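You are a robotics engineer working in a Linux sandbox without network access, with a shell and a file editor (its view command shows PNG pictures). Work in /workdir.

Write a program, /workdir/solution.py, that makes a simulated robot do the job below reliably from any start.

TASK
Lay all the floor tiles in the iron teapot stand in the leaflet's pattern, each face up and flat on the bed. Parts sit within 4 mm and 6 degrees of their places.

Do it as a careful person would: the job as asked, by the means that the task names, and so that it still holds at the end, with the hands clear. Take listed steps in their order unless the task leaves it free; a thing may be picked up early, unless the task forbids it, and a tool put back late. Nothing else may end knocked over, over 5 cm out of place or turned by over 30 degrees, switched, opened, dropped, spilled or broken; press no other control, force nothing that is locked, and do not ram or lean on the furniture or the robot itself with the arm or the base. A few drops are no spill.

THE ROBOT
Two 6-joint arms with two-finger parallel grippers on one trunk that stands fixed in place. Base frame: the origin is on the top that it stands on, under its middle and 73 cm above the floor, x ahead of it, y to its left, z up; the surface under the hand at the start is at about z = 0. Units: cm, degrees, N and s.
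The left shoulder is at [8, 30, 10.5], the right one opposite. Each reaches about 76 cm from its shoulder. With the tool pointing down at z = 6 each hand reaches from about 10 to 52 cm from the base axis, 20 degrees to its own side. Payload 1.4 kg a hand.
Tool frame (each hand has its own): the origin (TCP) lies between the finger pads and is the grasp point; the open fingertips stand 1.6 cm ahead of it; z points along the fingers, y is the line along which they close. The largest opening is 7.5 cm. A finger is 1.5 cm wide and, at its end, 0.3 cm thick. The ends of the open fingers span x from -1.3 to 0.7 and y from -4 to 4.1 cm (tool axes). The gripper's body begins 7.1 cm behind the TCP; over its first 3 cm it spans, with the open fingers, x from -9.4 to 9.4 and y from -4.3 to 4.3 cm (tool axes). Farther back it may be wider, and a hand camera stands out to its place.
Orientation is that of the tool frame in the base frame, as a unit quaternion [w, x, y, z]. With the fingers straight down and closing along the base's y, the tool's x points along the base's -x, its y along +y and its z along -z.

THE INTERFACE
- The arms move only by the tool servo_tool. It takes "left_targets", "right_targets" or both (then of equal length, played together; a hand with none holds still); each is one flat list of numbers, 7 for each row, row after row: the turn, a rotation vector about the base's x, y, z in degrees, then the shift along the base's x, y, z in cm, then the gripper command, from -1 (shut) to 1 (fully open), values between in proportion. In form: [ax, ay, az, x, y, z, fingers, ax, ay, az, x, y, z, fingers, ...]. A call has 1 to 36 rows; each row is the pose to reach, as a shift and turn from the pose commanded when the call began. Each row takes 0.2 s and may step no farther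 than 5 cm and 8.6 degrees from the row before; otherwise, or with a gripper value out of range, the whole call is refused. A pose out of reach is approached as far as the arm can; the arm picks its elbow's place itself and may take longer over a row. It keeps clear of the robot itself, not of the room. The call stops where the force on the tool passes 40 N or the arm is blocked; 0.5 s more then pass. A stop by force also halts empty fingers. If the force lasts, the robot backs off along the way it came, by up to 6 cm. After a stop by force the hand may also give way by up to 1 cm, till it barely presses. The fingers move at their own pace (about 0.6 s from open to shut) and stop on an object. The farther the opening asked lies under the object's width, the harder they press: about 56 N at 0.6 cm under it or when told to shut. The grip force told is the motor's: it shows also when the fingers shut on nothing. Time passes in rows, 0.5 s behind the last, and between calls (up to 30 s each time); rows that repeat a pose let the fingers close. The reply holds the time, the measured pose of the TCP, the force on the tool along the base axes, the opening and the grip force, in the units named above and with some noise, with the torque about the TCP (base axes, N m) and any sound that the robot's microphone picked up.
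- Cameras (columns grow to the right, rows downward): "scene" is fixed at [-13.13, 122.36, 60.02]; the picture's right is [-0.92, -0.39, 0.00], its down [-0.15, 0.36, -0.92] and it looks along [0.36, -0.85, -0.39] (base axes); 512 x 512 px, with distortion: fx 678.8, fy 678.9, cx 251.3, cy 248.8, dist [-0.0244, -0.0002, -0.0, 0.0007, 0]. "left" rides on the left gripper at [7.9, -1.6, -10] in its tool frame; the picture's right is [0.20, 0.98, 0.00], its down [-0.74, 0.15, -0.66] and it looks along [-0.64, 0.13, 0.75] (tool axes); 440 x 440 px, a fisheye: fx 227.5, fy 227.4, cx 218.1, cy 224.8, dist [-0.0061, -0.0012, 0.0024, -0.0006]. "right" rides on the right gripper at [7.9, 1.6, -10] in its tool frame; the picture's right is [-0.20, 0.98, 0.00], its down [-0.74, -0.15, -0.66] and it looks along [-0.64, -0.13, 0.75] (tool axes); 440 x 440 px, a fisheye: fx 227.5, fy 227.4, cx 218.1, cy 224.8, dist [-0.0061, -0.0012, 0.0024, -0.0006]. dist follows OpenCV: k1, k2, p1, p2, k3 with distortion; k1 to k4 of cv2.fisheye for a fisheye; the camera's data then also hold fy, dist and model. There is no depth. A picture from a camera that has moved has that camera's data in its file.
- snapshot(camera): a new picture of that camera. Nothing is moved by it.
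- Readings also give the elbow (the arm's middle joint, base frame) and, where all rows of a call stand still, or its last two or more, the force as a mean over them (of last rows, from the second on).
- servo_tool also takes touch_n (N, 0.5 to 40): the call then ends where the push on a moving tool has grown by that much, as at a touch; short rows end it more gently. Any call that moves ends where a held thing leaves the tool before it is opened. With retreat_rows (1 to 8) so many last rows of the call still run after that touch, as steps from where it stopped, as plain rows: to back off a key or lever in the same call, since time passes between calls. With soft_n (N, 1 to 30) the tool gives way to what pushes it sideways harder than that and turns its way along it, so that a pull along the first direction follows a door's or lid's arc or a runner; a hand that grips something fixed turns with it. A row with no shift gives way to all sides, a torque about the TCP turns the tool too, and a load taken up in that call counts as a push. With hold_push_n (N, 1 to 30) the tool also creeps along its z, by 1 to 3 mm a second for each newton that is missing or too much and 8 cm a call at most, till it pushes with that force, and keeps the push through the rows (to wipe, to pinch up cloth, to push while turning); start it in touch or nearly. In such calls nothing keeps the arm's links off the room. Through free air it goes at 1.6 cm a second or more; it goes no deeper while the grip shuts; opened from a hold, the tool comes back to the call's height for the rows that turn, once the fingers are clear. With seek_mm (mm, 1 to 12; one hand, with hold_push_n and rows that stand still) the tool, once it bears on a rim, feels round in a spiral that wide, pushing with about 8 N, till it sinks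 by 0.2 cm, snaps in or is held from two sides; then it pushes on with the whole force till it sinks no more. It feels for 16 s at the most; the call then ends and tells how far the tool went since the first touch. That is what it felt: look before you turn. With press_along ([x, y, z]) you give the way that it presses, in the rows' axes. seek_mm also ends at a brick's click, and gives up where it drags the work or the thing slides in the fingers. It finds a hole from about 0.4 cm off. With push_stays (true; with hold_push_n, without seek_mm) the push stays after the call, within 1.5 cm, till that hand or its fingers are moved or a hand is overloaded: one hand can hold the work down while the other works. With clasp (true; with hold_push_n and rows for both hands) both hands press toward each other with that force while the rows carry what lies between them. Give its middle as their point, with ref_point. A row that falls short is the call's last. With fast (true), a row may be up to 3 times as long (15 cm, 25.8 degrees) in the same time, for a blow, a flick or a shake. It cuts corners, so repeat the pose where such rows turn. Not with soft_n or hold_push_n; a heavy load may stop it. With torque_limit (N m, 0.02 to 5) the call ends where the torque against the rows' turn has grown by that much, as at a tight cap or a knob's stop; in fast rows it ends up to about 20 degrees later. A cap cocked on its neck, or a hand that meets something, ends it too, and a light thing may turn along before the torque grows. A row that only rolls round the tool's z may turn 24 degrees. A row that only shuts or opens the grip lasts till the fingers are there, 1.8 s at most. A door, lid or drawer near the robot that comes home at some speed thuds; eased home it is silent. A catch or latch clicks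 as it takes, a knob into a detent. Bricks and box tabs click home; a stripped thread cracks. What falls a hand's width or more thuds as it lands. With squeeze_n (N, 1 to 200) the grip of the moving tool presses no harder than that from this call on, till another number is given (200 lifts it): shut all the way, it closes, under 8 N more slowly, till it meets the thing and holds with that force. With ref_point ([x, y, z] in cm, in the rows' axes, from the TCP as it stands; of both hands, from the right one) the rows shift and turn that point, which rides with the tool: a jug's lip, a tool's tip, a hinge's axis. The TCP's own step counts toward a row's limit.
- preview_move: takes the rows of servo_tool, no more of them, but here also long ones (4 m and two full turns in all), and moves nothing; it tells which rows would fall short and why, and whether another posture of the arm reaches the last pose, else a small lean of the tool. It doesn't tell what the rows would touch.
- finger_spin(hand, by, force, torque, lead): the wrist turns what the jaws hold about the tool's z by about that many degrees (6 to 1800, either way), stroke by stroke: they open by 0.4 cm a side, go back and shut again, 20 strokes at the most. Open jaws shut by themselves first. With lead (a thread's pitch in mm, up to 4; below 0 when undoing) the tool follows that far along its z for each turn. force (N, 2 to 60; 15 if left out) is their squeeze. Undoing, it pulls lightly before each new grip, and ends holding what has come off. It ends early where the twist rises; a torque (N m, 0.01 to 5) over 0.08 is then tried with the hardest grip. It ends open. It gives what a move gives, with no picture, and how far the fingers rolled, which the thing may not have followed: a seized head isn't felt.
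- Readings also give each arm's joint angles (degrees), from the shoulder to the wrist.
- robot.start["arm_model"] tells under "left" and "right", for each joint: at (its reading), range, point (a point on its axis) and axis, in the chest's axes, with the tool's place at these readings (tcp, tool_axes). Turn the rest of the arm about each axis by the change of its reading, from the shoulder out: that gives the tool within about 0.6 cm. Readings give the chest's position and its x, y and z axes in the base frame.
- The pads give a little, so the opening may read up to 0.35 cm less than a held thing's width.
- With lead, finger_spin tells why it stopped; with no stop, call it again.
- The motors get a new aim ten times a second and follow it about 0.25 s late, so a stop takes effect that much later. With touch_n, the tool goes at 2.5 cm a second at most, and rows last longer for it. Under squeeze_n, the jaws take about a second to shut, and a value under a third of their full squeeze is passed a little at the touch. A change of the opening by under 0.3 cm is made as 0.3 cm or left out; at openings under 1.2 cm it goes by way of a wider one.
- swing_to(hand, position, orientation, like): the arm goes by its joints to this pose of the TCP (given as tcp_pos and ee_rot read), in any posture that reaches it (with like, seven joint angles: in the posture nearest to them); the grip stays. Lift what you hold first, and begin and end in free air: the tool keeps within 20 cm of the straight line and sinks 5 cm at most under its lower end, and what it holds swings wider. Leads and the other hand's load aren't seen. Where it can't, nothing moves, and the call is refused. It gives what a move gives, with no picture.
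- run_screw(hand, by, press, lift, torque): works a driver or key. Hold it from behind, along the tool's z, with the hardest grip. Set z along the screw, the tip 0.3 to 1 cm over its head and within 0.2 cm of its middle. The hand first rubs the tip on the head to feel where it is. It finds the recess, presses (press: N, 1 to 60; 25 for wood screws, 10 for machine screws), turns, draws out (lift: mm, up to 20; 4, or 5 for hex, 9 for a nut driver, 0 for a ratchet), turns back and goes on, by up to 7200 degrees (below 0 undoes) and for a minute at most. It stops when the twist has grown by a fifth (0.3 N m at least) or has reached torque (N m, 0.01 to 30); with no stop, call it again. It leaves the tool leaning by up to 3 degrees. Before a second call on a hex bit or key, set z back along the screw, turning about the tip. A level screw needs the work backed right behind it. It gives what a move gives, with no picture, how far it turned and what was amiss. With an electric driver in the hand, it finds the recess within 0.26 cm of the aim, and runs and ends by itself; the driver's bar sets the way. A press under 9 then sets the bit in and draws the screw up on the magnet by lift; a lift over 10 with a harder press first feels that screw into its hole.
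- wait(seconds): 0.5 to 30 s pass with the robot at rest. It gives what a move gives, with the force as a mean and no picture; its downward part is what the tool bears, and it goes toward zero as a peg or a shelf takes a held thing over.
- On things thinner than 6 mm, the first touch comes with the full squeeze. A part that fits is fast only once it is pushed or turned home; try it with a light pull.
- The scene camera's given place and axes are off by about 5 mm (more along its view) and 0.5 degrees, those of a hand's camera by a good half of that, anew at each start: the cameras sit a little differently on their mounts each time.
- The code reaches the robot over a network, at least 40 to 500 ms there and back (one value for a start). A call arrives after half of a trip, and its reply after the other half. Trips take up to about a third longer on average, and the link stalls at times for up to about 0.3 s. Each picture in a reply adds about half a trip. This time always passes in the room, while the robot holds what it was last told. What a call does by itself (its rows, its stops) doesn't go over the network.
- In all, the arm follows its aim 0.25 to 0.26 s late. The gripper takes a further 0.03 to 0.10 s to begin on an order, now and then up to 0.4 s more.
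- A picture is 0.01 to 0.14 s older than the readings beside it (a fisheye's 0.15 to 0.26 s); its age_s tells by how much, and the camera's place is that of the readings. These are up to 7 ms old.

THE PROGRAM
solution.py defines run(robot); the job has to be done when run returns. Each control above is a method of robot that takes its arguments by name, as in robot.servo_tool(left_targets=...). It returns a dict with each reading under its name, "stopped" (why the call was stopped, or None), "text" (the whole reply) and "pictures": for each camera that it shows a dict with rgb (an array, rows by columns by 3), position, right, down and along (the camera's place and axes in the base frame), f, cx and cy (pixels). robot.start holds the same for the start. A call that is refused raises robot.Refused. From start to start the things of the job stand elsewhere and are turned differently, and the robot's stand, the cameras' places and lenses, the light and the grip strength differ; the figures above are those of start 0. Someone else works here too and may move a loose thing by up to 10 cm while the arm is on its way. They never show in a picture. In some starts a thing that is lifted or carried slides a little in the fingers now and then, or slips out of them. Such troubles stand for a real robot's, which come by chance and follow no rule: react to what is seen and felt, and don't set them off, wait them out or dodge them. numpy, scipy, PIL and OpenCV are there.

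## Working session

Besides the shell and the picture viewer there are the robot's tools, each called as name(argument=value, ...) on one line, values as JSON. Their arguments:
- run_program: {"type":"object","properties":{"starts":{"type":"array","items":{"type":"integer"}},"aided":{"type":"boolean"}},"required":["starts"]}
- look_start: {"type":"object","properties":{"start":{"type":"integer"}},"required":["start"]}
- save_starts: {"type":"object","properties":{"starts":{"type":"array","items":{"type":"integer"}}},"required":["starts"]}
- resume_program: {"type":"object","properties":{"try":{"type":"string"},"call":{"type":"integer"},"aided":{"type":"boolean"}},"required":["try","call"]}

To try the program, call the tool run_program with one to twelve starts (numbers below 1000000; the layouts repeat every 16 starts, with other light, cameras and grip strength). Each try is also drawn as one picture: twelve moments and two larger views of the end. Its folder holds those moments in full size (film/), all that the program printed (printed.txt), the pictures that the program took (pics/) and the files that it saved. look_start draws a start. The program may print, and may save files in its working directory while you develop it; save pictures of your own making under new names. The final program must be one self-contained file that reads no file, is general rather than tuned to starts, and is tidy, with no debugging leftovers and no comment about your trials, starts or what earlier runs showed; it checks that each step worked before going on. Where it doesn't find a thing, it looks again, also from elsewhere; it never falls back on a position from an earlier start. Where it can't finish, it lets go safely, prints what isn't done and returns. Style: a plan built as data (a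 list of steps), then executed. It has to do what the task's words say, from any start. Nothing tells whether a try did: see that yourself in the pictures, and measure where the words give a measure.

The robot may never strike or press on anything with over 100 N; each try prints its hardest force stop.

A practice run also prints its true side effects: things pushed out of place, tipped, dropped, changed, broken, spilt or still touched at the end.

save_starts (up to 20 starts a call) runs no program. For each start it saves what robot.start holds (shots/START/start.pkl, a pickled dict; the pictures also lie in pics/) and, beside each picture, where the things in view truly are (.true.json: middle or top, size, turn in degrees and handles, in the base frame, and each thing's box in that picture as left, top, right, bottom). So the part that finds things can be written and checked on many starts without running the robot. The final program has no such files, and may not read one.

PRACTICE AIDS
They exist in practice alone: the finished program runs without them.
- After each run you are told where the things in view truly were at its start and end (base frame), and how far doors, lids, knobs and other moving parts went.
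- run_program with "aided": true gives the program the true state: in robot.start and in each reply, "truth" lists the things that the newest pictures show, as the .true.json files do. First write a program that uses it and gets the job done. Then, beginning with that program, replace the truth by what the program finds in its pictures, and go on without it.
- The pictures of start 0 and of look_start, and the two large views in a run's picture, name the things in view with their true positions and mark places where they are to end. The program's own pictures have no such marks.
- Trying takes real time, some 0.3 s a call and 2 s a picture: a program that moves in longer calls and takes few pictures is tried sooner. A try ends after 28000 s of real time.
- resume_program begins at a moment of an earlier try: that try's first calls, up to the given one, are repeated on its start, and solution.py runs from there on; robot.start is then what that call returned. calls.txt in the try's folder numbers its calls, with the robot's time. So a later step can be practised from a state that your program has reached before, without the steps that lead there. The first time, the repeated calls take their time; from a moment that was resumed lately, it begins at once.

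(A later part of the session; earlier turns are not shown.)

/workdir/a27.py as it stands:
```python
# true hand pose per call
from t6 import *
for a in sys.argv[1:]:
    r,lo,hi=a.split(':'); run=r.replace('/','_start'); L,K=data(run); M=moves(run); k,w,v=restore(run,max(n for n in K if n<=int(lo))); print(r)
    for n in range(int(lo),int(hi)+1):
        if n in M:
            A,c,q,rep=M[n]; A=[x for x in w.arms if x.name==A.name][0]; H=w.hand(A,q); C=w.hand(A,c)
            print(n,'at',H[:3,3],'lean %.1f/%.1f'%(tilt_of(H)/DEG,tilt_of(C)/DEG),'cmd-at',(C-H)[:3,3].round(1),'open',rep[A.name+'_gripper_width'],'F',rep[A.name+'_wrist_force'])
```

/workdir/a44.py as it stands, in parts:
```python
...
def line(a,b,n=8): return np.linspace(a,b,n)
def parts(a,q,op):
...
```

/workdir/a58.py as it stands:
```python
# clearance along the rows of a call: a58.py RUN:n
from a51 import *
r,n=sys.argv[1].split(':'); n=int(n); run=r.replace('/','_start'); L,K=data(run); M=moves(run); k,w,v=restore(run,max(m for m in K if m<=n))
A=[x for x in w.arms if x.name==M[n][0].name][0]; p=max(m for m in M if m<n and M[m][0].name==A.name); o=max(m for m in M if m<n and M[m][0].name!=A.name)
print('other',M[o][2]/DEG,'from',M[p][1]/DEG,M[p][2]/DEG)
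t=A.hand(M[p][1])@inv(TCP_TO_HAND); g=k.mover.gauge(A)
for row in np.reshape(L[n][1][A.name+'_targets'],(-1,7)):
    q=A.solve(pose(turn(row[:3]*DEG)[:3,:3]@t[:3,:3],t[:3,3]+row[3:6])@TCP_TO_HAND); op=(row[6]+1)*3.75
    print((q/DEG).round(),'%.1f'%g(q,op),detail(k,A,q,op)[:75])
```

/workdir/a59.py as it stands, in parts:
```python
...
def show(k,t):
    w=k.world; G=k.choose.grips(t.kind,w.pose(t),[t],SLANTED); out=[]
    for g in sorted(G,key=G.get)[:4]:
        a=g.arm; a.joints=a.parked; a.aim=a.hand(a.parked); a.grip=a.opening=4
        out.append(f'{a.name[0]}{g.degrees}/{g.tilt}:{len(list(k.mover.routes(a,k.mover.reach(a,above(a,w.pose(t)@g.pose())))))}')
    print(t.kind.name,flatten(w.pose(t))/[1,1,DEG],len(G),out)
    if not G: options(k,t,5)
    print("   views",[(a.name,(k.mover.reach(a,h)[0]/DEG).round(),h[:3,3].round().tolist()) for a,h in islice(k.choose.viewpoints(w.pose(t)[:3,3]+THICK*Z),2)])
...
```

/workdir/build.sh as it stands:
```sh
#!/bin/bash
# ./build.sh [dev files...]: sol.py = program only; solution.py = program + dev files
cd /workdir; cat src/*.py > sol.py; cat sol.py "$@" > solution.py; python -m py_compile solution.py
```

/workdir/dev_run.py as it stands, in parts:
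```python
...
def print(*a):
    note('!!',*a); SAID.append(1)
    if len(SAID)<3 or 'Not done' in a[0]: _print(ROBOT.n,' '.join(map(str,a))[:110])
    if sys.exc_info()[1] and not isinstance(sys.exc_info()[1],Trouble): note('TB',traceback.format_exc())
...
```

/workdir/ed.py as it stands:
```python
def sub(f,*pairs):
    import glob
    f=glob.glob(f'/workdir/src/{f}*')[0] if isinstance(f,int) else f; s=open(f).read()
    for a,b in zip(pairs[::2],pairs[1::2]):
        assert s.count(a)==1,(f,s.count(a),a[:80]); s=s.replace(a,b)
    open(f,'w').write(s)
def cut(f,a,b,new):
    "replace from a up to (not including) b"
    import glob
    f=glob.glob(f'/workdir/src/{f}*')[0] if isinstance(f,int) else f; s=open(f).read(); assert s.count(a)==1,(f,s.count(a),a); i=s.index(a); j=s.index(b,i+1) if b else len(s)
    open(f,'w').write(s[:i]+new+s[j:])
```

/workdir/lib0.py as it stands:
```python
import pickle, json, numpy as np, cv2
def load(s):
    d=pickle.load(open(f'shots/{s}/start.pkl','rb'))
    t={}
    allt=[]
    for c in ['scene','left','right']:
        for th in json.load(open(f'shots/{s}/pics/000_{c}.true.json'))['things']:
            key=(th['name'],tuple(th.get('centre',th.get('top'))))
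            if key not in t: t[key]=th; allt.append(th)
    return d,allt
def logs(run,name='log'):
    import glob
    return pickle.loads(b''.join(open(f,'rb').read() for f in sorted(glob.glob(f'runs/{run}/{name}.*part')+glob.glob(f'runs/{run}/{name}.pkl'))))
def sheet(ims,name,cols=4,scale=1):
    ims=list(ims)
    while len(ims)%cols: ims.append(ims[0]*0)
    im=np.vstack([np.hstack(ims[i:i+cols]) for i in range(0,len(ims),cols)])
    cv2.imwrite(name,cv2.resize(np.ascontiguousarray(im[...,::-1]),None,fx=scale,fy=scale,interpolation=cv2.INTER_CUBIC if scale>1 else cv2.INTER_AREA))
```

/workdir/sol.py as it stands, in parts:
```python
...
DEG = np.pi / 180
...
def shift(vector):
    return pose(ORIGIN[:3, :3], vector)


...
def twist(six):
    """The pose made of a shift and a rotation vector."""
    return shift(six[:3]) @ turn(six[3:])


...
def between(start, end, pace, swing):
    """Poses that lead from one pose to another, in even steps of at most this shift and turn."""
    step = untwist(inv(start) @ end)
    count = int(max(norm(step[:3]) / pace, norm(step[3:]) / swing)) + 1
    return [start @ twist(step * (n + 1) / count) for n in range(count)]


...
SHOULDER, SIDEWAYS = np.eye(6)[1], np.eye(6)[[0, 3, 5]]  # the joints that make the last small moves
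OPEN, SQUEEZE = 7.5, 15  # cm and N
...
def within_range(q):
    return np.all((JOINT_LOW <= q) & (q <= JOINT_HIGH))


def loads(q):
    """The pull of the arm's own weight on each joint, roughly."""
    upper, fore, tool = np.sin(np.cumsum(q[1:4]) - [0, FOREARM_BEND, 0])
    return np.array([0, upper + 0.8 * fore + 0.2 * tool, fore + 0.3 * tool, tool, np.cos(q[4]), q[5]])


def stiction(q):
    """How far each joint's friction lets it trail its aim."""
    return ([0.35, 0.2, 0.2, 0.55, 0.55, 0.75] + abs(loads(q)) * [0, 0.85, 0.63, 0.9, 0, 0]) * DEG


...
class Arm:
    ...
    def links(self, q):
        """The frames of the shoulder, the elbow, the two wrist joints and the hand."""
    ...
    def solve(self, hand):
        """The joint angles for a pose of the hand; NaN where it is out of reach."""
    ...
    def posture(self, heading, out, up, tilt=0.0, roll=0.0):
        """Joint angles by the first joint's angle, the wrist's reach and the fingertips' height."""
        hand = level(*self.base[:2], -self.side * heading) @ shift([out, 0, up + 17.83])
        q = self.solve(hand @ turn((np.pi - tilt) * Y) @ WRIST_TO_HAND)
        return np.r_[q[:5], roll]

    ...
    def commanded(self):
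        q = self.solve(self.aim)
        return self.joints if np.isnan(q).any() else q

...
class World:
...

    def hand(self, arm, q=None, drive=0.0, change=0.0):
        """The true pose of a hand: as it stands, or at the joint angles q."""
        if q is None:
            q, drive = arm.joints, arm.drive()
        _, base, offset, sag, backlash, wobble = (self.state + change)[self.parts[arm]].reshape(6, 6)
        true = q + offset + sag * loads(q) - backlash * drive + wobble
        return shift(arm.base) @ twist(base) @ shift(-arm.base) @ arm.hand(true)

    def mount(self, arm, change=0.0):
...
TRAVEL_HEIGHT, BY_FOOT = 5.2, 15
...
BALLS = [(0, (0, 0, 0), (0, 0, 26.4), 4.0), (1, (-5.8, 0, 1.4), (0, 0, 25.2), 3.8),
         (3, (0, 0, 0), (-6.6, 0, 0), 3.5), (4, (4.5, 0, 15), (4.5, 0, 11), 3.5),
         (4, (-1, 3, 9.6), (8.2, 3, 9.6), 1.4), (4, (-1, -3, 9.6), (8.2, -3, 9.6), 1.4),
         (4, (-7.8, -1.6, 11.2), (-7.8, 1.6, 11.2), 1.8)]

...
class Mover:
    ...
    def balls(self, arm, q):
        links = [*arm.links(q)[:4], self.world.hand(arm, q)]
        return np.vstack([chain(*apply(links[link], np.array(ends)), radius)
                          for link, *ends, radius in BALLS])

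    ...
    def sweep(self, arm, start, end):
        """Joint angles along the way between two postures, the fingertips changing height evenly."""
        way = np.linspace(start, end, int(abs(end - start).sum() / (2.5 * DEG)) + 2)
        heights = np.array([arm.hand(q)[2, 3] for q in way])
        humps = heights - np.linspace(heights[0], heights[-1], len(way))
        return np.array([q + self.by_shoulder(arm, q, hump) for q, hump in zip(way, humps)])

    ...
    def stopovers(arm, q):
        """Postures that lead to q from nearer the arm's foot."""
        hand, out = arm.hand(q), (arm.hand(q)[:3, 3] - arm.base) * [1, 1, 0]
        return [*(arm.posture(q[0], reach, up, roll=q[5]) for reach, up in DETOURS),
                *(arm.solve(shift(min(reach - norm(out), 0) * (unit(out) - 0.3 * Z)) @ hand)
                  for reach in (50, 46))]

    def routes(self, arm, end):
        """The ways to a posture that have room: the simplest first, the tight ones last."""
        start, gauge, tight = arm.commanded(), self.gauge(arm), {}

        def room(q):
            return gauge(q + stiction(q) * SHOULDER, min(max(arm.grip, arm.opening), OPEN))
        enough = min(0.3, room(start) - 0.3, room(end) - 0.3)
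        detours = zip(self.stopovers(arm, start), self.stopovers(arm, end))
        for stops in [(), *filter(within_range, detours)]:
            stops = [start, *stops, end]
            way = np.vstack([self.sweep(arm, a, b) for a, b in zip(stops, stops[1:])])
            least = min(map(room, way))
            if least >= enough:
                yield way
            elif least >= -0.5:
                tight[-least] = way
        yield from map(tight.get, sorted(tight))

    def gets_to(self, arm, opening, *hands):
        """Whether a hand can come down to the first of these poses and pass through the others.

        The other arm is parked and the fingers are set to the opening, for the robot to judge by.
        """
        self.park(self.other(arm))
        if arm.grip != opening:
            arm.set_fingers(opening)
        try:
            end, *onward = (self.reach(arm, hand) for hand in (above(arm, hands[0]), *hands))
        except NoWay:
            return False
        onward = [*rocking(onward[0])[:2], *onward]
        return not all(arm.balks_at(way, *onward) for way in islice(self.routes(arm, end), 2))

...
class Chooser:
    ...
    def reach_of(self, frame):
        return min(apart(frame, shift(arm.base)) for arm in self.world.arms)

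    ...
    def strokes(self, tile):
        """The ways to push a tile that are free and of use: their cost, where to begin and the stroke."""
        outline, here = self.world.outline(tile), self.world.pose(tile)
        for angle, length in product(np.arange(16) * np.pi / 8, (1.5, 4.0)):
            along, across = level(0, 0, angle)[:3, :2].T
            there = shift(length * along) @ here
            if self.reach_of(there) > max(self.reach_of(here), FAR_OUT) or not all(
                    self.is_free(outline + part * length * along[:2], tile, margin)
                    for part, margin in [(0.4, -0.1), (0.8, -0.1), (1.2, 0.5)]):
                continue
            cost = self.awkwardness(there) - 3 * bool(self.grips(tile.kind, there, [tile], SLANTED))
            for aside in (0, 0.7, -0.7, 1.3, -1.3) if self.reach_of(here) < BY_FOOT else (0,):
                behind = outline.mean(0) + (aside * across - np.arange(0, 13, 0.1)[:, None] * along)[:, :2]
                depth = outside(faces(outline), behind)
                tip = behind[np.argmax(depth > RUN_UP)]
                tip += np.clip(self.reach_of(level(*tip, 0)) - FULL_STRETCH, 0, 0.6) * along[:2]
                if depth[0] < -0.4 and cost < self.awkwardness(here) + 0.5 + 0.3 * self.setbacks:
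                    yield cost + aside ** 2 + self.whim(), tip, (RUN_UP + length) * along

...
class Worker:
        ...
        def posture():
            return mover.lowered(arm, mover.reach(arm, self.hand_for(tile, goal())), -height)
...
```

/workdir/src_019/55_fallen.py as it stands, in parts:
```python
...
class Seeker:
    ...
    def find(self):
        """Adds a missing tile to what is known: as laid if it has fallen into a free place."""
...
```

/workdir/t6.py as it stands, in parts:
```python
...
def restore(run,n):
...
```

```bash
cd /workdir && python3 - <<'E'
from lib0 import *
for l in logs('039_start92')[1:]:
    t=l[2]['text']; print(l[0],l[2].get('right_joint angles'),l[2].get('right_wrist_force'),l[2].get('stopped'),t[t.find('chest axes')+60:][:400] if 'chest' in t else t[:300])
E
python3 a58.py 038/92:63 | awk 'NR==1||NR%5==2'; python3 a51.py 038/60:57:64 | cut -c1-150; python3 a27.py 038/60:57:64 | cut -c1-170
```

```text
swing_to [103.4, 31.7, 0.0, 65.8, 62.2, 91.0, -61.4] [1.7, -5.9, -1.6] stopped (left hand): the arm was blocked (arm near the other arm); the commanded pose is now the measured one 0]]
stops so far: 1
stopped (left hand): the arm was blocked (arm near the other arm); the commanded pose is now the measured one
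servo_tool [0.7, 0.5, 0.0, 104.2, 75.0, 89.4, -0.2] [2.5, 1.4, 0.6] None 0]]
stops so far: 1
servo_tool [0.8, 0.6, 0.0, 104.1, 75.1, 89.5, 0.0] [-2.3, -1.1, -0.5] None 0]]
stops so far: 1
servo_tool [0.0, 1.8, 0.0, 101.4, 77.0, 90.0, 0.0] [-1.4, -1.2, -0.8] None 0]]
stops so far: 1
preview_move None None None every row is in reach
servo_tool [-59.5, -22.4, 0.0, 119.9, 81.3, 90.8, 0.7] [1.6, -2.0, 1.8] None 0]]
stops so far: 1
other [-59.6  -22.8  120.3   81.31  90.59   0.7 ] from [ 98.37  29.89  99.39  17.57  77.62 -98.56] [ 98.4   29.99  99.37  17.48  77.6  -98.4 ]
[ 98.  28. 100.  17.  78. -99.] 0.3  trunk 1.1 L1-[-6.  0. 24.] other 3.6 L2-[ 4. 27. 24.] cam 34.0 wrist 23.6 
[ 98.  27. 102.  17.  78. -99.] -0.0  trunk 1.1 L1-[-5.  0. 22.] other 4.0 L2-[ 4. 27. 24.] cam 33.9 wrist 23.0 
[ 98.  25. 105.  16.  77. -99.] -0.0  trunk 1.0 L1-[-5.  0. 22.] other 4.7 L2-[ 4. 27. 24.] cam 33.7 wrist 22.1 
[  97.   23.  108.   15.   77. -100.] -0.1  trunk 1.0 L1-[-5.  0. 22.] other 5.5 L2-[ 4. 27. 24.] cam 33.4 wrist 21.0 
[  97.   21.  112.   14.   77. -100.] -0.0  trunk 0.8 L1-[-4.  0. 20.] other 6.6 L2-[ 4. 27. 24.] cam 32.9 wrist 19.7 
57 [ 98.  27.  99.  18.  78. -98.] [ 0.1 -0.2 -0.2 -0.2 -0.1 -0. ] [-1.5  22.93  2.72]  trunk 1.2 L1-[-6.  0. 24.] other 3.3 L2-[ 3. 25. 28.] cam 33.8
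58 [ 98.  31.  99.  18.  78. -98.] [ 0.   1.8 -0.2 -0.1 -0.   0.1] [-1.32 22.33 -0.67]  trunk 0.7 L1-[-6.  0. 24.] other 3.9 L2-[ 4. 27. 24.] cam 33.8
59 [ 98.  32.  99.  18.  78. -98.] [ 0.   1.9 -0.2  0.3  0.2  0. ] [-1.3  22.27 -0.94]  trunk 0.7 L1-[-6.  0. 24.] other 4.0 L2-[ 4. 27. 24.] cam 33.8
60 [ 98.  32.  99.  18.  78. -98.] [-0.   2.  -0.2  0.3  0.1  0.1] [-1.29 22.23 -1.14]  trunk 0.6 L6-[ 6. 23.  1.] other 4.0 L2-[ 4. 27. 24.] cam 33.8
61 [ 98.  30.  99.  18.  78. -98.] [ 0.  -0.1  0.   0.1  0.1  0.1] [-1.42 22.6   0.75]  trunk 0.9 L1-[-6.  0. 24.] other 3.6 L2-[ 4. 27. 24.] cam 33.9
62 [  96.   20.  114.   13.   77. -100.] [ 0.1 -1.2  1.2 -0.2  0.  -0.3] [ 0.58 18.09  1.36]  trunk 0.8 L1-[-4.  0. 20.] other 7.2 L2-[ 4. 27. 24.] ca
63 [  96.   18.  113.   13.   77. -100.] [ 0.1 -1.6  0.1  0.   0.1 -0. ] [ 0.6  18.87  3.31]  trunk 1.2 L1-[-5.  0. 22.] other 6.5 L2-[ 3. 25. 28.] ca
64 [  96.   15.  107.   23.   77. -100.] [ 0.  -1.1 -1.2  1.1  0.1  0.1] [ 0.71 18.41  6.72]  trunk 2.5 L1-[-6.  0. 24.] other 5.3 L2-[ 3. 24. 31.] ca
038/60
57 at [-1.38 22.75  2.37] lean 36.4/37.0 cmd-at [-0.1  0.2  0.3] open 0.0 F [0.3, 0.0, -0.6]
58 at [-1.35 22.53  0.78] lean 34.8/33.4 cmd-at [ 0.  -0.2 -1.5] open 0.0 F [-0.1, -3.2, 2.1]
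59 at [-1.41 22.6   0.66] lean 35.0/33.1 cmd-at [ 0.1 -0.3 -1.6] open 0.0 F [0.7, -2.1, 2.5]
60 at [-1.45 22.61  0.59] lean 34.9/32.8 cmd-at [ 0.2 -0.4 -1.7] open 0.0 F [-0.2, -5.2, 2.6]
61 at [-1.43 22.63  0.67] lean 35.1/35.1 cmd-at [ 0.  -0.   0.1] open 0.0 F [-0.5, 2.1, 0.1]
62 at [ 0.65 18.53  1.09] lean 35.9/36.1 cmd-at [-0.1 -0.4  0.3] open 0.0 F [-0.8, 7.1, 0.4]
63 at [ 0.67 18.74  2.09] lean 37.1/38.4 cmd-at [-0.1  0.1  1.2] open 0.0 F [0.1, 2.4, -1.1]
64 at [ 0.78 18.1   5.32] lean 35.9/37.0 cmd-at [-0.1  0.3  1.4] open 0.0 F [0.6, -0.4, -2.9]
```

```bash
cd /workdir && python3 - <<'E'
from ed import *
sub(50,'''    def hand(self, arm, q=None, drive=0.0, change=0.0):
        """The true pose of a hand: as it stands, or at the joint angles q."""
        if q is None:
            q, drive = arm.joints, arm.drive()
        _, base, offset, sag, backlash, wobble = (self.state + change)[self.parts[arm]].reshape(6, 6)
        true = q + offset + sag * loads(q) - backlash * drive + wobble
        return shift(arm.base) @ twist(base) @ shift(-arm.base) @ arm.hand(true)
''','''    def links(self, arm, q, drive=0.0, change=0.0):
        """The true frames of an arm's links when its motors read q."""
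        _, base, offset, sag, backlash, wobble = (self.state + change)[self.parts[arm]].reshape(6, 6)
        true = q + offset + sag * loads(q) - backlash * drive + wobble
        return shift(arm.base) @ twist(base) @ shift(-arm.base) @ arm.links(true)

    def hand(self, arm, q=None, drive=0.0, change=0.0):
        """The true pose of a hand: as it stands, or at the joint angles q."""
        if q is None:
            q, drive = arm.joints, arm.drive()
        return self.links(arm, q, drive, change)[-1]
''')
sub(60,'''        links = [*arm.links(q)[:4], self.world.hand(arm, q)]
''','''        links = self.world.links(arm, q)
''','''         (3, (0, 0, 0), (-6.6, 0, 0), 3.5), (4, (4.5, 0, 15), (4.5, 0, 11), 3.5),
         (4, (-1, 3, 9.6), (8.2, 3, 9.6), 1.4), (4, (-1, -3, 9.6), (8.2, -3, 9.6), 1.4),
         (4, (-7.8, -1.6, 11.2), (-7.8, 1.6, 11.2), 1.8)]''','''         (2, (0, -1.4, 0), (0, 1.4, 0), 3.6), (3, (0, 0, 0), (-6.6, 0, 0), 3.5),
         (4, (4.5, 0, 15), (4.5, 0, 11), 3.5), (4, (-7.8, -1.6, 11.2), (-7.8, 1.6, 11.2), 1.8),
         (4, (-1, 3, 9.6), (8.2, 3, 9.6), 1.4), (4, (-1, -3, 9.6), (8.2, -3, 9.6), 1.4)]''')
cut(60,'''    def routes(self''','''    def gets_to(''','''    def ways(self, arm, start, end):
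        """Ways between two postures: by the joints, by stopovers, and lastly in a straight line."""
        for stops in [(), *filter(within_range, zip(self.stopovers(arm, start), self.stopovers(arm, end)))]:
            yield np.vstack([self.sweep(arm, *ends) for ends in zip([start, *stops], [*stops, end])])
        straight = [arm.solve(hand) for hand in between(arm.hand(start), arm.hand(end), 1.0, 2.5 * DEG)]
        if within_range(straight):
            yield np.array(straight)

    def routes(self, arm, end):
        """The ways to a posture that have room: the simplest first, the tight ones last."""
        start, gauge, tight = arm.commanded(), self.gauge(arm), {}

        def room(q):
            return gauge(q + stiction(q) * SHOULDER, min(max(arm.grip, arm.opening), OPEN))
        enough = min(0.3, room(start) - 0.3, room(end) - 0.3)
        for way in self.ways(arm, start, end):
            least = min(map(room, way))
            if least >= enough:
                yield way
            elif least >= -0.5:
                tight[-least] = way
        yield from map(tight.get, sorted(tight))

''')
E
./build.sh; for a in 038/92:63 038/60:62 038/156:62 038/140:62; do python3 a58.py $a | tail -1; done; python3 - <<'E'
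from a57 import *
k,w,v=restore('037_start92',227); a=w.arms[1]; print(len(list(k.mover.routes(a,a.parked))),len(list(k.mover.routes(a,a.posture(0,28,12)))))
E
sed -i 's/^for p in .*/for p in ((0.3,20.55,116),(1.38,19.7,109),(2.66,18.1,128),(-1.45,14.9,115)):/; s/options(k,t,5)/options(k,t,5)/' a59.py; timeout 550 python3 a59.py 1 | grep -v -E "plan|views" | cut -c1-120
```

```text
[  96.   19.  114.   13.   77. -100.] -2.6  trunk -1.3 L2-[-4.  0. 20.] other 7.4 L3-[ 4. 27. 24.] cam 32.6 wrist 18.8
[  96.   20.  114.   13.   77. -100.] -2.5  trunk -1.3 L2-[-4.  0. 20.] other 7.3 L3-[ 4. 27. 24.] cam 32.6 wrist 18.9
[ 98.  30.  98.  19.  77. -99.] 0.1  trunk 0.2 L1-[-6.  0. 24.] other 3.6 L5-[ 6. 30. 14.] cam 34.1 wrist 24.1 
[  96.   18.  112.   15.   77. -100.] -1.4  trunk -0.7 L2-[-5.  0. 22.] other 6.7 L3-[ 3. 26. 28.] cam 32.6 wrist 19.0
0 1
large triangle [  0.3   20.55 116.  ] 0 []
   right [ 0.96 -2.31] [-1.07 23.48] tilt 35 [ 98.  31.  97.  19.  78. -98.] end room 0.7 1 1.6s
   right [ 0.96 -2.31] [-1.55 22.53] tilt 52 [  91.   28.  114.   -6.   57. -112.] end room 2.0 2 1.6s
   right [ 0.96 -2.31] [-1.38 22.6 ] tilt 52 [ 92.  29. 105.  -3.  70. -14.] end room 0.1 1 1.4s
   left [ 1.91 -4.62] [-0.74 23.62] tilt 35 [144.   3. 135.  72. 104.  60.] end room 2.2 1 1.2s
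   left [ 1.91 -4.62] [-1.02 22.75] tilt 35 [141.   5. 133.  72. 104.  60.] end room 2.9 1 1.2s
large triangle [  1.38  19.7  109.  ] 0 []
   right [ 1.91 -4.62] [-0.02 21.68] tilt 35 [ 94.  27. 102.  17.  97.  98.] end room 0.8 3 1.4s
   left [ 1.91 -4.62] [-0.09 21.65] tilt 20 [134. -10. 140.  67.  79. -62.] end room -0.6 1 1.3s
large triangle [  2.66  18.1  128.  ] 0 []
   right [ 1.91 -4.62] [ 0.77 20.84] tilt 20 [100.  37.  79.  45.  90. -80.] end room 0.5 0 1.4s
   right [ 1.91 -4.62] [ 0.54 20.74] tilt 52 [ 86.  29. 103.   6.  55. -30.] end room 1.0 7 1.3s
large triangle [ -1.45  14.9  115.  ] 0 []
   right [ 3.54 -3.54] [-2.98 17.19] tilt 45 [ 92.  25. 104.  15.  59. -33.] end room 0.8 4 1.3s
   right [5. 0.] [-3.73 15.32] tilt 20 [97. 25. 99. 38. 92. 98.] end room 2.0 3 1.3s
   right [ 3.54 -3.54] [-2.88 17.3 ] tilt 20 [96. 28. 94. 39. 92. 98.] end room 0.4 3 1.4s
   right [ 4.62 -1.91] [-3.36 16.34] tilt 20 [97. 27. 96. 39. 92. 98.] end room 1.3 3 2.0s
   right [5. 0.] [-3.73 15.32] tilt 20 [95. 27. 95. 38. 85. 79.] end room 0.4 3 2.0s
large triangle [  5.79  15.88 153.15] 0 []
   left [ 4.62 -1.91] [ 2.89 17.9 ] tilt 20 [ 93.  -5. 136.  65.  94.  71.] end room 2.1 5 2.2s
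   right [ 4.62 -1.91] [ 2.88 17.88] tilt 20 [ 99.  32.  90.  39.  93. -77.] end room 0.9 1 2.1s
   left [ 4.62 -1.91] [ 2.88 17.88] tilt 20 [ 86.  -7. 139.  66.  91.  82.] end room 1.7 5 1.0s
   left [ 4.62 -1.91] [ 3.17 17.02] tilt 20 [ 91.  -3. 135.  65.  94.  72.] end room 2.6 6 1.0s
   right [ 4.62 -1.91] [ 3.17 17.01] tilt 20 [ 99.  30.  93.  38.  93. -77.] end room 1.4 2 1.3s
small triangle [  13.82  -23.34 -129.05] 2 ['l0/35:7', 'l0/43:7']
red flower [ 13.13 -41.64  23.89] 4 ['r0/-25:5', 'r270/-25:8', 'r0/-35:5', 'r270/-35:8']
blue flower [  1.21 -17.17  57.83] 2 ['r90/-25:1', 'r90/-35:1']
long border [  8.83 -44.7    5.21] 3 ['r0/-25:5', 'r0/-35:5', 'r180/-35:8']
large triangle [  13.05  -22.85 -152.38] 1 ['l180/-25:1']
large triangle [-1.03 15.06 71.96] 0 []
   right [ 4.62 -1.91] [-3.65 16.39] tilt 20 [98. 28. 95. 33. 92. 98.] end room 1.3 3 1.5s
   right [ 3.54 -3.54] [-2.46 16.86] tilt 45 [ 92.  25. 104.   9.  58. -34.] end room 1.1 3 1.7s
   right [ 3.54 -3.54] [-2.36 16.97] tilt 20 [96. 28. 94. 33. 92. 98.] end room 0.5 3 2.5s
   left [ 1.91 -4.62] [-1.46 17.4 ] tilt 20 [ 97.  -7. 138.  66.  86.  94.] end room 1.6 5 1.2s
   right [5. 0.] [-3.48 15.07] tilt 20 [98. 25. 99. 32. 92. 98.] end room 2.1 3 1.6s
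```

```bash
cd /workdir && python3 - <<'E'
from ed import *
sub(60,'(2, (0, -1.4, 0), (0, 1.4, 0), 3.6)','(2, (0, -0.7, 0), (0, 0.7, 0), 3.6)')
sub(70,'''        for angle, length in product(np.arange(16) * np.pi / 8, (1.5, 4.0)):
''','''        cramped = self.reach_of(here) < BY_FOOT
        lengths, asides = ((1.5, 2.8, 4.0), (0, 0.7, -0.7, 1.3, -1.3)) if cramped else ((1.5, 4.0), (0,))
        for angle, length in product(np.arange(16) * np.pi / 8, lengths):
''','''for aside in (0, 0.7, -0.7, 1.3, -1.3) if self.reach_of(here) < BY_FOOT else (0,):''','for aside in asides:')
E
./build.sh; timeout 550 python3 a59.py | grep -v -E "views" | cut -c1-120
```

```text
large triangle [  0.3   20.55 116.  ] 0 []
plan 29.382673263549805
   right [ 1.45 -3.51] [-1.07 23.48] tilt 35 [ 98.  31.  97.  19.  78. -98.] end room 0.7 2 1.4s
   right [ 0.96 -2.31] [-1.07 23.48] tilt 35 [ 98.  31.  97.  19.  78. -98.] end room 0.7 2 1.7s
   right [ 1.45 -3.51] [-1.55 22.53] tilt 52 [  91.   28.  114.   -6.   57. -112.] end room 2.0 2 2.5s
   right [ 0.96 -2.31] [-1.55 22.53] tilt 52 [  91.   28.  114.   -6.   57. -112.] end room 2.0 2 2.4s
   left [ 1.91 -4.62] [-0.73 23.62] tilt 35 [134.   4. 135.  73. 100.  66.] end room 2.4 1 1.4s
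large triangle [  1.38  19.7  109.  ] 0 []
plan 25.663638830184937
   right [ 1.91 -4.62] [ 0.16 22.29] tilt 35 [ 97.  28. 101.  18.  78. -98.] end room 1.2 2 1.6s
   right [ 1.91 -4.62] [-0.02 21.68] tilt 35 [ 94.  27. 102.  17.  97.  98.] end room 0.8 3 1.9s
   left [ 1.91 -4.62] [ 0.49 22.43] tilt 35 [134.   3. 135.  72. 104.  59.] end room 1.8 1 1.4s
   left [ 1.91 -4.62] [-0.09 21.65] tilt 20 [134. -10. 140.  67.  79. -62.] end room -0.6 1 1.1s
large triangle [  2.66  18.1  128.  ] 0 []
plan 38.53428816795349
   right [ 1.91 -4.62] [ 0.72 20.82] tilt 35 [ 97.  26. 105.  16.  78. -98.] end room 1.4 3 1.4s
   right [ 1.91 -4.62] [ 0.77 20.84] tilt 20 [100.  37.  79.  45.  90. -80.] end room 0.5 0 1.4s
   right [ 1.91 -4.62] [ 0.54 20.74] tilt 52 [ 86.  29. 103.   6.  55. -30.] end room 1.0 7 1.9s
   right [ 1.45 -3.51] [ 0.77 20.84] tilt 20 [100.  37.  79.  45.  90. -80.] end room 0.5 0 1.3s
   right [ 1.45 -3.51] [ 0.54 20.74] tilt 52 [ 86.  29. 103.   6.  55. -30.] end room 1.0 7 1.3s
large triangle [ -1.45  14.9  115.  ] 0 []
plan 9.696259021759033
   right [ 3.54 -3.54] [-2.98 17.19] tilt 45 [ 92.  25. 104.  15.  59. -33.] end room 0.8 4 1.3s
   right [5. 0.] [-3.73 15.49] tilt 35 [ 94.  19. 115.  12.  84.  79.] end room 1.8 3 1.3s
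   right [5. 0.] [-3.73 15.32] tilt 20 [97. 25. 99. 38. 92. 98.] end room 2.0 3 1.3s
   right [ 3.54 -3.54] [-2.88 17.3 ] tilt 20 [96. 28. 94. 39. 92. 98.] end room 0.4 3 1.4s
   right [ 4.62 -1.91] [-3.36 16.34] tilt 20 [97. 27. 96. 39. 92. 98.] end room 1.3 3 1.4s
```

```bash
cd /workdir && ls && cat build.sh && wc -l src/*
```

```text
__pycache__
a1.py
a10.py
a11.py
a12.py
a13.py
a14.py
a15.py
a16.py
a17.py
a18.py
a19.py
a2.py
a20.py
a21.py
a22.py
a23.py
a24.py
a25.py
a26.py
a27.py
a28.py
a29.py
a3.py
a30.py
a31.py
a32.py
a33.py
a34.py
a35.py
a36.py
a37.py
a38.py
a39.py
a4.py
a40.py
a41.py
a42.py
a43.py
a44.py
a45.py
a46.py
a47.py
a48.py
a49.py
a5.py
a50.py
a51.py
a52.py
a53.py
a54.py
a55.py
a56.py
a57.py
a58.py
a59.py
a6.py
a7.py
a8.py
a9.py
at.py
build.sh
col.pkl
crops.py
dev_drop.py
dev_exp0.py
dev_exp1.py
dev_exp2.py
dev_exp3.py
dev_exp4.py
dev_film.py
dev_gather.py
dev_log.py
dev_near.py
dev_roll.py
dev_run.py
dev_state.py
dev_survey.py
e1.py
ed.py
ev.py
exp3.py
fing.pkl
ht.sh
kin.py
lib0.py
lines.py
maps.py
mkres.py
nb.py
o1.txt
o2.txt
ov.py
p1.py
p1.txt
p2.py
p2.txt
p3.py
p4.py
p5.py
pics
prev.pkl
prevF.pkl
prevS.pkl
probe_base.py
pv.py
rows.py
rt.py
runs
shots
sj.py
sk.py
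sk2.py
sk3.py
sol.py
sol_011.py
solution.py
src
src_011
src_015
src_016
src_018
src_019
src_020
src_024
src_028
src_031
src_033
src_038
start0
sup.py
t1.py
t2.py
t3.py
t4.py
t5.py
t6.py
t7.py
t8.py
t9.py
tr.py
v
vis0.py
vis1.py
#!/bin/bash
# ./build.sh [dev files...]: sol.py = program only; solution.py = program + dev files
cd /workdir; cat src/*.py > sol.py; cat sol.py "$@" > solution.py; python -m py_compile solution.py
   154 src/10_geometry.py
   145 src/20_things.py
   184 src/30_arm.py
   264 src/40_vision.py
   457 src/50_world.py
   131 src/55_fallen.py
   294 src/60_motion.py
   364 src/70_choices.py
   523 src/80_skills.py
    41 src/90_plan.py
  2557 total
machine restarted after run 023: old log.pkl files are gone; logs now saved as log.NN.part
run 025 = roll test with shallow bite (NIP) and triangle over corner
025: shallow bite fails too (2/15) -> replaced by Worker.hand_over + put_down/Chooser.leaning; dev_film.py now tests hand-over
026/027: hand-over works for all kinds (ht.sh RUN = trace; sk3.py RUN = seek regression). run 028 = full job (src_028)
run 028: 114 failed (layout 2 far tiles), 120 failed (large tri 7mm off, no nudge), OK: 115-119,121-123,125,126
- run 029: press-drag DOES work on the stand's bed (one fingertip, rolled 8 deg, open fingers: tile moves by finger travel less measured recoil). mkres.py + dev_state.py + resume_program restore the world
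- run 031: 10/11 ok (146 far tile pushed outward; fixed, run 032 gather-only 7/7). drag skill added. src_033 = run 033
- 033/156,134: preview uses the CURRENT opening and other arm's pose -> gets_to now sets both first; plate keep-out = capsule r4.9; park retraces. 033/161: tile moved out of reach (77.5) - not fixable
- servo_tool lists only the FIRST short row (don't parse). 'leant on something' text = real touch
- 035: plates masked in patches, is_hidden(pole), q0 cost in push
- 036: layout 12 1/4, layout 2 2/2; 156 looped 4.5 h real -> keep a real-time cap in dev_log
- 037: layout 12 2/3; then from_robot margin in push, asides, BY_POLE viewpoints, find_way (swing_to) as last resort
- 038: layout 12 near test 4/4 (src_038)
```

```bash
cd /workdir && cp -r src src_040 && ./build.sh dev_log.py dev_run.py && cat dev_log.py dev_run.py
```

```text
import pickle, time, copy
CAP=6500
class Logged:
    def __init__(s,r): s.r=r; s.start=r.start; s.Refused=r.Refused; s.log=[('start',{},r.start,None)]; s.n=0; s.t0=time.time()
    def __getattr__(s,name):
        def f(**kw):
            s.n+=1
            if s.n>2600 or time.time()-s.t0>CAP: raise SystemExit('too long')
            try: rep=getattr(s.r,name)(**kw)
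            except s.Refused as e: s.log.append((name,kw,{'text':'REFUSED '+str(e)},None)); raise
            s.log.append((name,kw,rep,None)); s.last=rep; return rep
        return f
    def save(s):
        for name,x in (('log',s.log),('looks',LOOKS)):
            b=pickle.dumps(x)
            for i in range(0,len(b),30000000): open(f'{name}.{i//30000000:02d}.part','wb').write(b[i:i+30000000])
LOOKS={}
_look=World.look
def _logged_look(w,arm):
    ref=lambda b: b.name if isinstance(b,Arm) else w.things.index(b) if b in w.things else None
    LOOKS[w.robot.n+1]=dict(state=w.state.copy(),spread=w.spread.copy(),leaflet=w.leaflet,arm=arm.name,last=[w.last_joints[a] for a in w.arms],
        arms=[(a.joints,a.aim,a.opening,a.grip) for a in w.arms],things=[(t.kind.name,t.part,ref(t.bearer),t.anchor,t.trust,t.nearest) for t in w.things])
    return _look(w,arm)
World.look=_logged_look
import traceback,sys
np.set_printoptions(precision=2,suppress=True,linewidth=200)
def six(T): return untwist(T)/[1,1,1,DEG,DEG,DEG]
TRACE=[]; SAID=[]
_print=print
def note(*a): TRACE.append(f'{ROBOT.n:4d} '+' '.join(str(x) for x in a))
def print(*a):
    note('!!',*a); SAID.append(1)
    if len(SAID)<3 or 'Not done' in a[0]: _print(ROBOT.n,' '.join(map(str,a))[:110])
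    if sys.exc_info()[1] and not isinstance(sys.exc_info()[1],Trouble): note('TB',traceback.format_exc())
def _desc(w,t): return f'{t.kind.name} {flatten(w.pose(t))/[1,1,DEG]}'
def _err(w,t,F=None):
    S=inv(w.pose(w.stand))@(w.pose(t) if F is None else F); s=min([s for s in PATTERN if s.kind is t.kind.proper],key=lambda s:apart(s.pose,S))
    return np.r_[(S-s.aim)[:3,3],tilt_of(S)/DEG,wrap(flatten(inv(s.pose)@S)[2],t.kind.period)/DEG]
def _hook(cls,name,before=None,after=None):
    f=getattr(cls,name)
    def g(s,*a,**k):
        if before: note(name,before(s,*a))
        r=f(s,*a,**k)
        if after: note('  '+name,after(s,r,*a))
        return r
    setattr(cls,name,g)
_hook(Worker,'take',lambda s,t,g:f'{_desc(s.world,t)} {g.arm.name} {g.degrees} {g.tilt}',lambda s,r,t,g:f'{six(g.pose()@inv(s.hand_for(t,np.eye(4))))} open {g.arm.opening}')
_hook(Worker,'push',lambda s,p:f'{_desc(s.world,p.thing)} {p.arm.name} tilt {tilt_of(p.start)/DEG:.0f} {p.stroke}')
_hook(Worker,'set_aside',lambda s,c:flatten(c.goal)/[1,1,DEG])
_hook(Worker,'confirm',lambda s,t:_desc(s.world,t),lambda s,r,t:_desc(s.world,t) if t in s.world.things else 'GONE')
_hook(Worker,'check_hold',None,lambda s,r,t:f'{_err(s.world,t)} slip {s.world.state[t.part]/[1,1,1,DEG,DEG,DEG]}')
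_hook(Worker,'let_go',None,lambda s,r,t,b=None:f'{_err(s.world,t) if b else ""}')
_in=lambda s,q: _err(s.world,s.world.tile_in(q)) if s.world.tile_in(q) else None
_hook(Worker,'set_right',lambda s,q:f'{q.kind.name} {_in(s,q)}',lambda s,r,q:_in(s,q))
_hook(Worker,'nudge',None,lambda s,r,p:f'True {p.stroke}')
_hook(Worker,'drag',None,lambda s,r,p:f'True {p.stroke}')
_hook(Worker,'rescue',lambda s,t:_desc(s.world,t))
_hook(Worker,'search_near',lambda s,p:p)
_hook(Seeker,'best_pose',None,lambda s,r,p,*a:f'{s.kind.name} merit {r[0]:.2f} {flatten(r[1])/[1,1,DEG]} z {r[1][2,3]:.2f} tilt {tilt_of(r[1])/DEG:.0f}'+' check'*len(a))
_hook(Seeker,'enter',None,lambda s,r,F:f'{_desc(s.world,s.tile)} z {F[2,3]:.1f} tilt {tilt_of(F)/DEG:.0f}'+(f' back {s.tile.back} {s.unlike_back(F,1):.3f} {s.unlike_back(F,-1):.3f}' if s.tile.back else ''))
_hook(Chooser,'leaning',None,lambda s,r,t,h:None if r is None else f'{r[:3,3]} q {s.mover.reach(t.bearer,r)/DEG}')
_hook(Chooser,'meeting',None,lambda s,r,t,h:f'{r[:3,3]} '+' '.join(str(s.mover.reach(a,r@h[a])//DEG) for a in h))
_hook(Worker,'hand_over',None,lambda s,r,t:t.bearer.opening)
def _held(m,a): return [f'{_err(m.world,t)} lag {(a.commanded()-a.joints)/DEG}' for t in m.world.tiles if t.bearer is a]
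for _n in ('slide','sink','unload'): _hook(Mover,_n,None,lambda s,r,a,*b:_held(s,a))
_hook(Worker,'hover',None,lambda s,r,t,g,h:f'goal {_err(s.world,t,g())}')
_hook(Worker,'inspect',None,lambda s,r:' '.join('%.1f,%.1f,%.1f'%tuple(_in(s,q)[[0,1,4]]*[10,10,1]) for q in PATTERN))
_hook(World,'learn',None,lambda s,r,v:f'{len(s.things)} leaflet {s.leaflet is not None} '+'; '.join(_desc(s,t)+str(t.trust) for t in s.things))
_run=run
def run(robot):
    global ROBOT
    ROBOT=Logged(robot)
    try: _run(ROBOT)
    finally:
        _print('real',round(time.time()-ROBOT.t0),'cpu',round(time.process_time())); open('trace.txt','w').write('\n'.join(TRACE)+'\n'); ROBOT.save()
_hook(Mover,'shove',lambda s,a,st:f'{_desc(s.world,s.world.stand)} {st} from {s.world.hand(a)[:3,3]}'); _hook(Worker,'find_stand',None,lambda s,r:_desc(s.world,s.world.stand))
```

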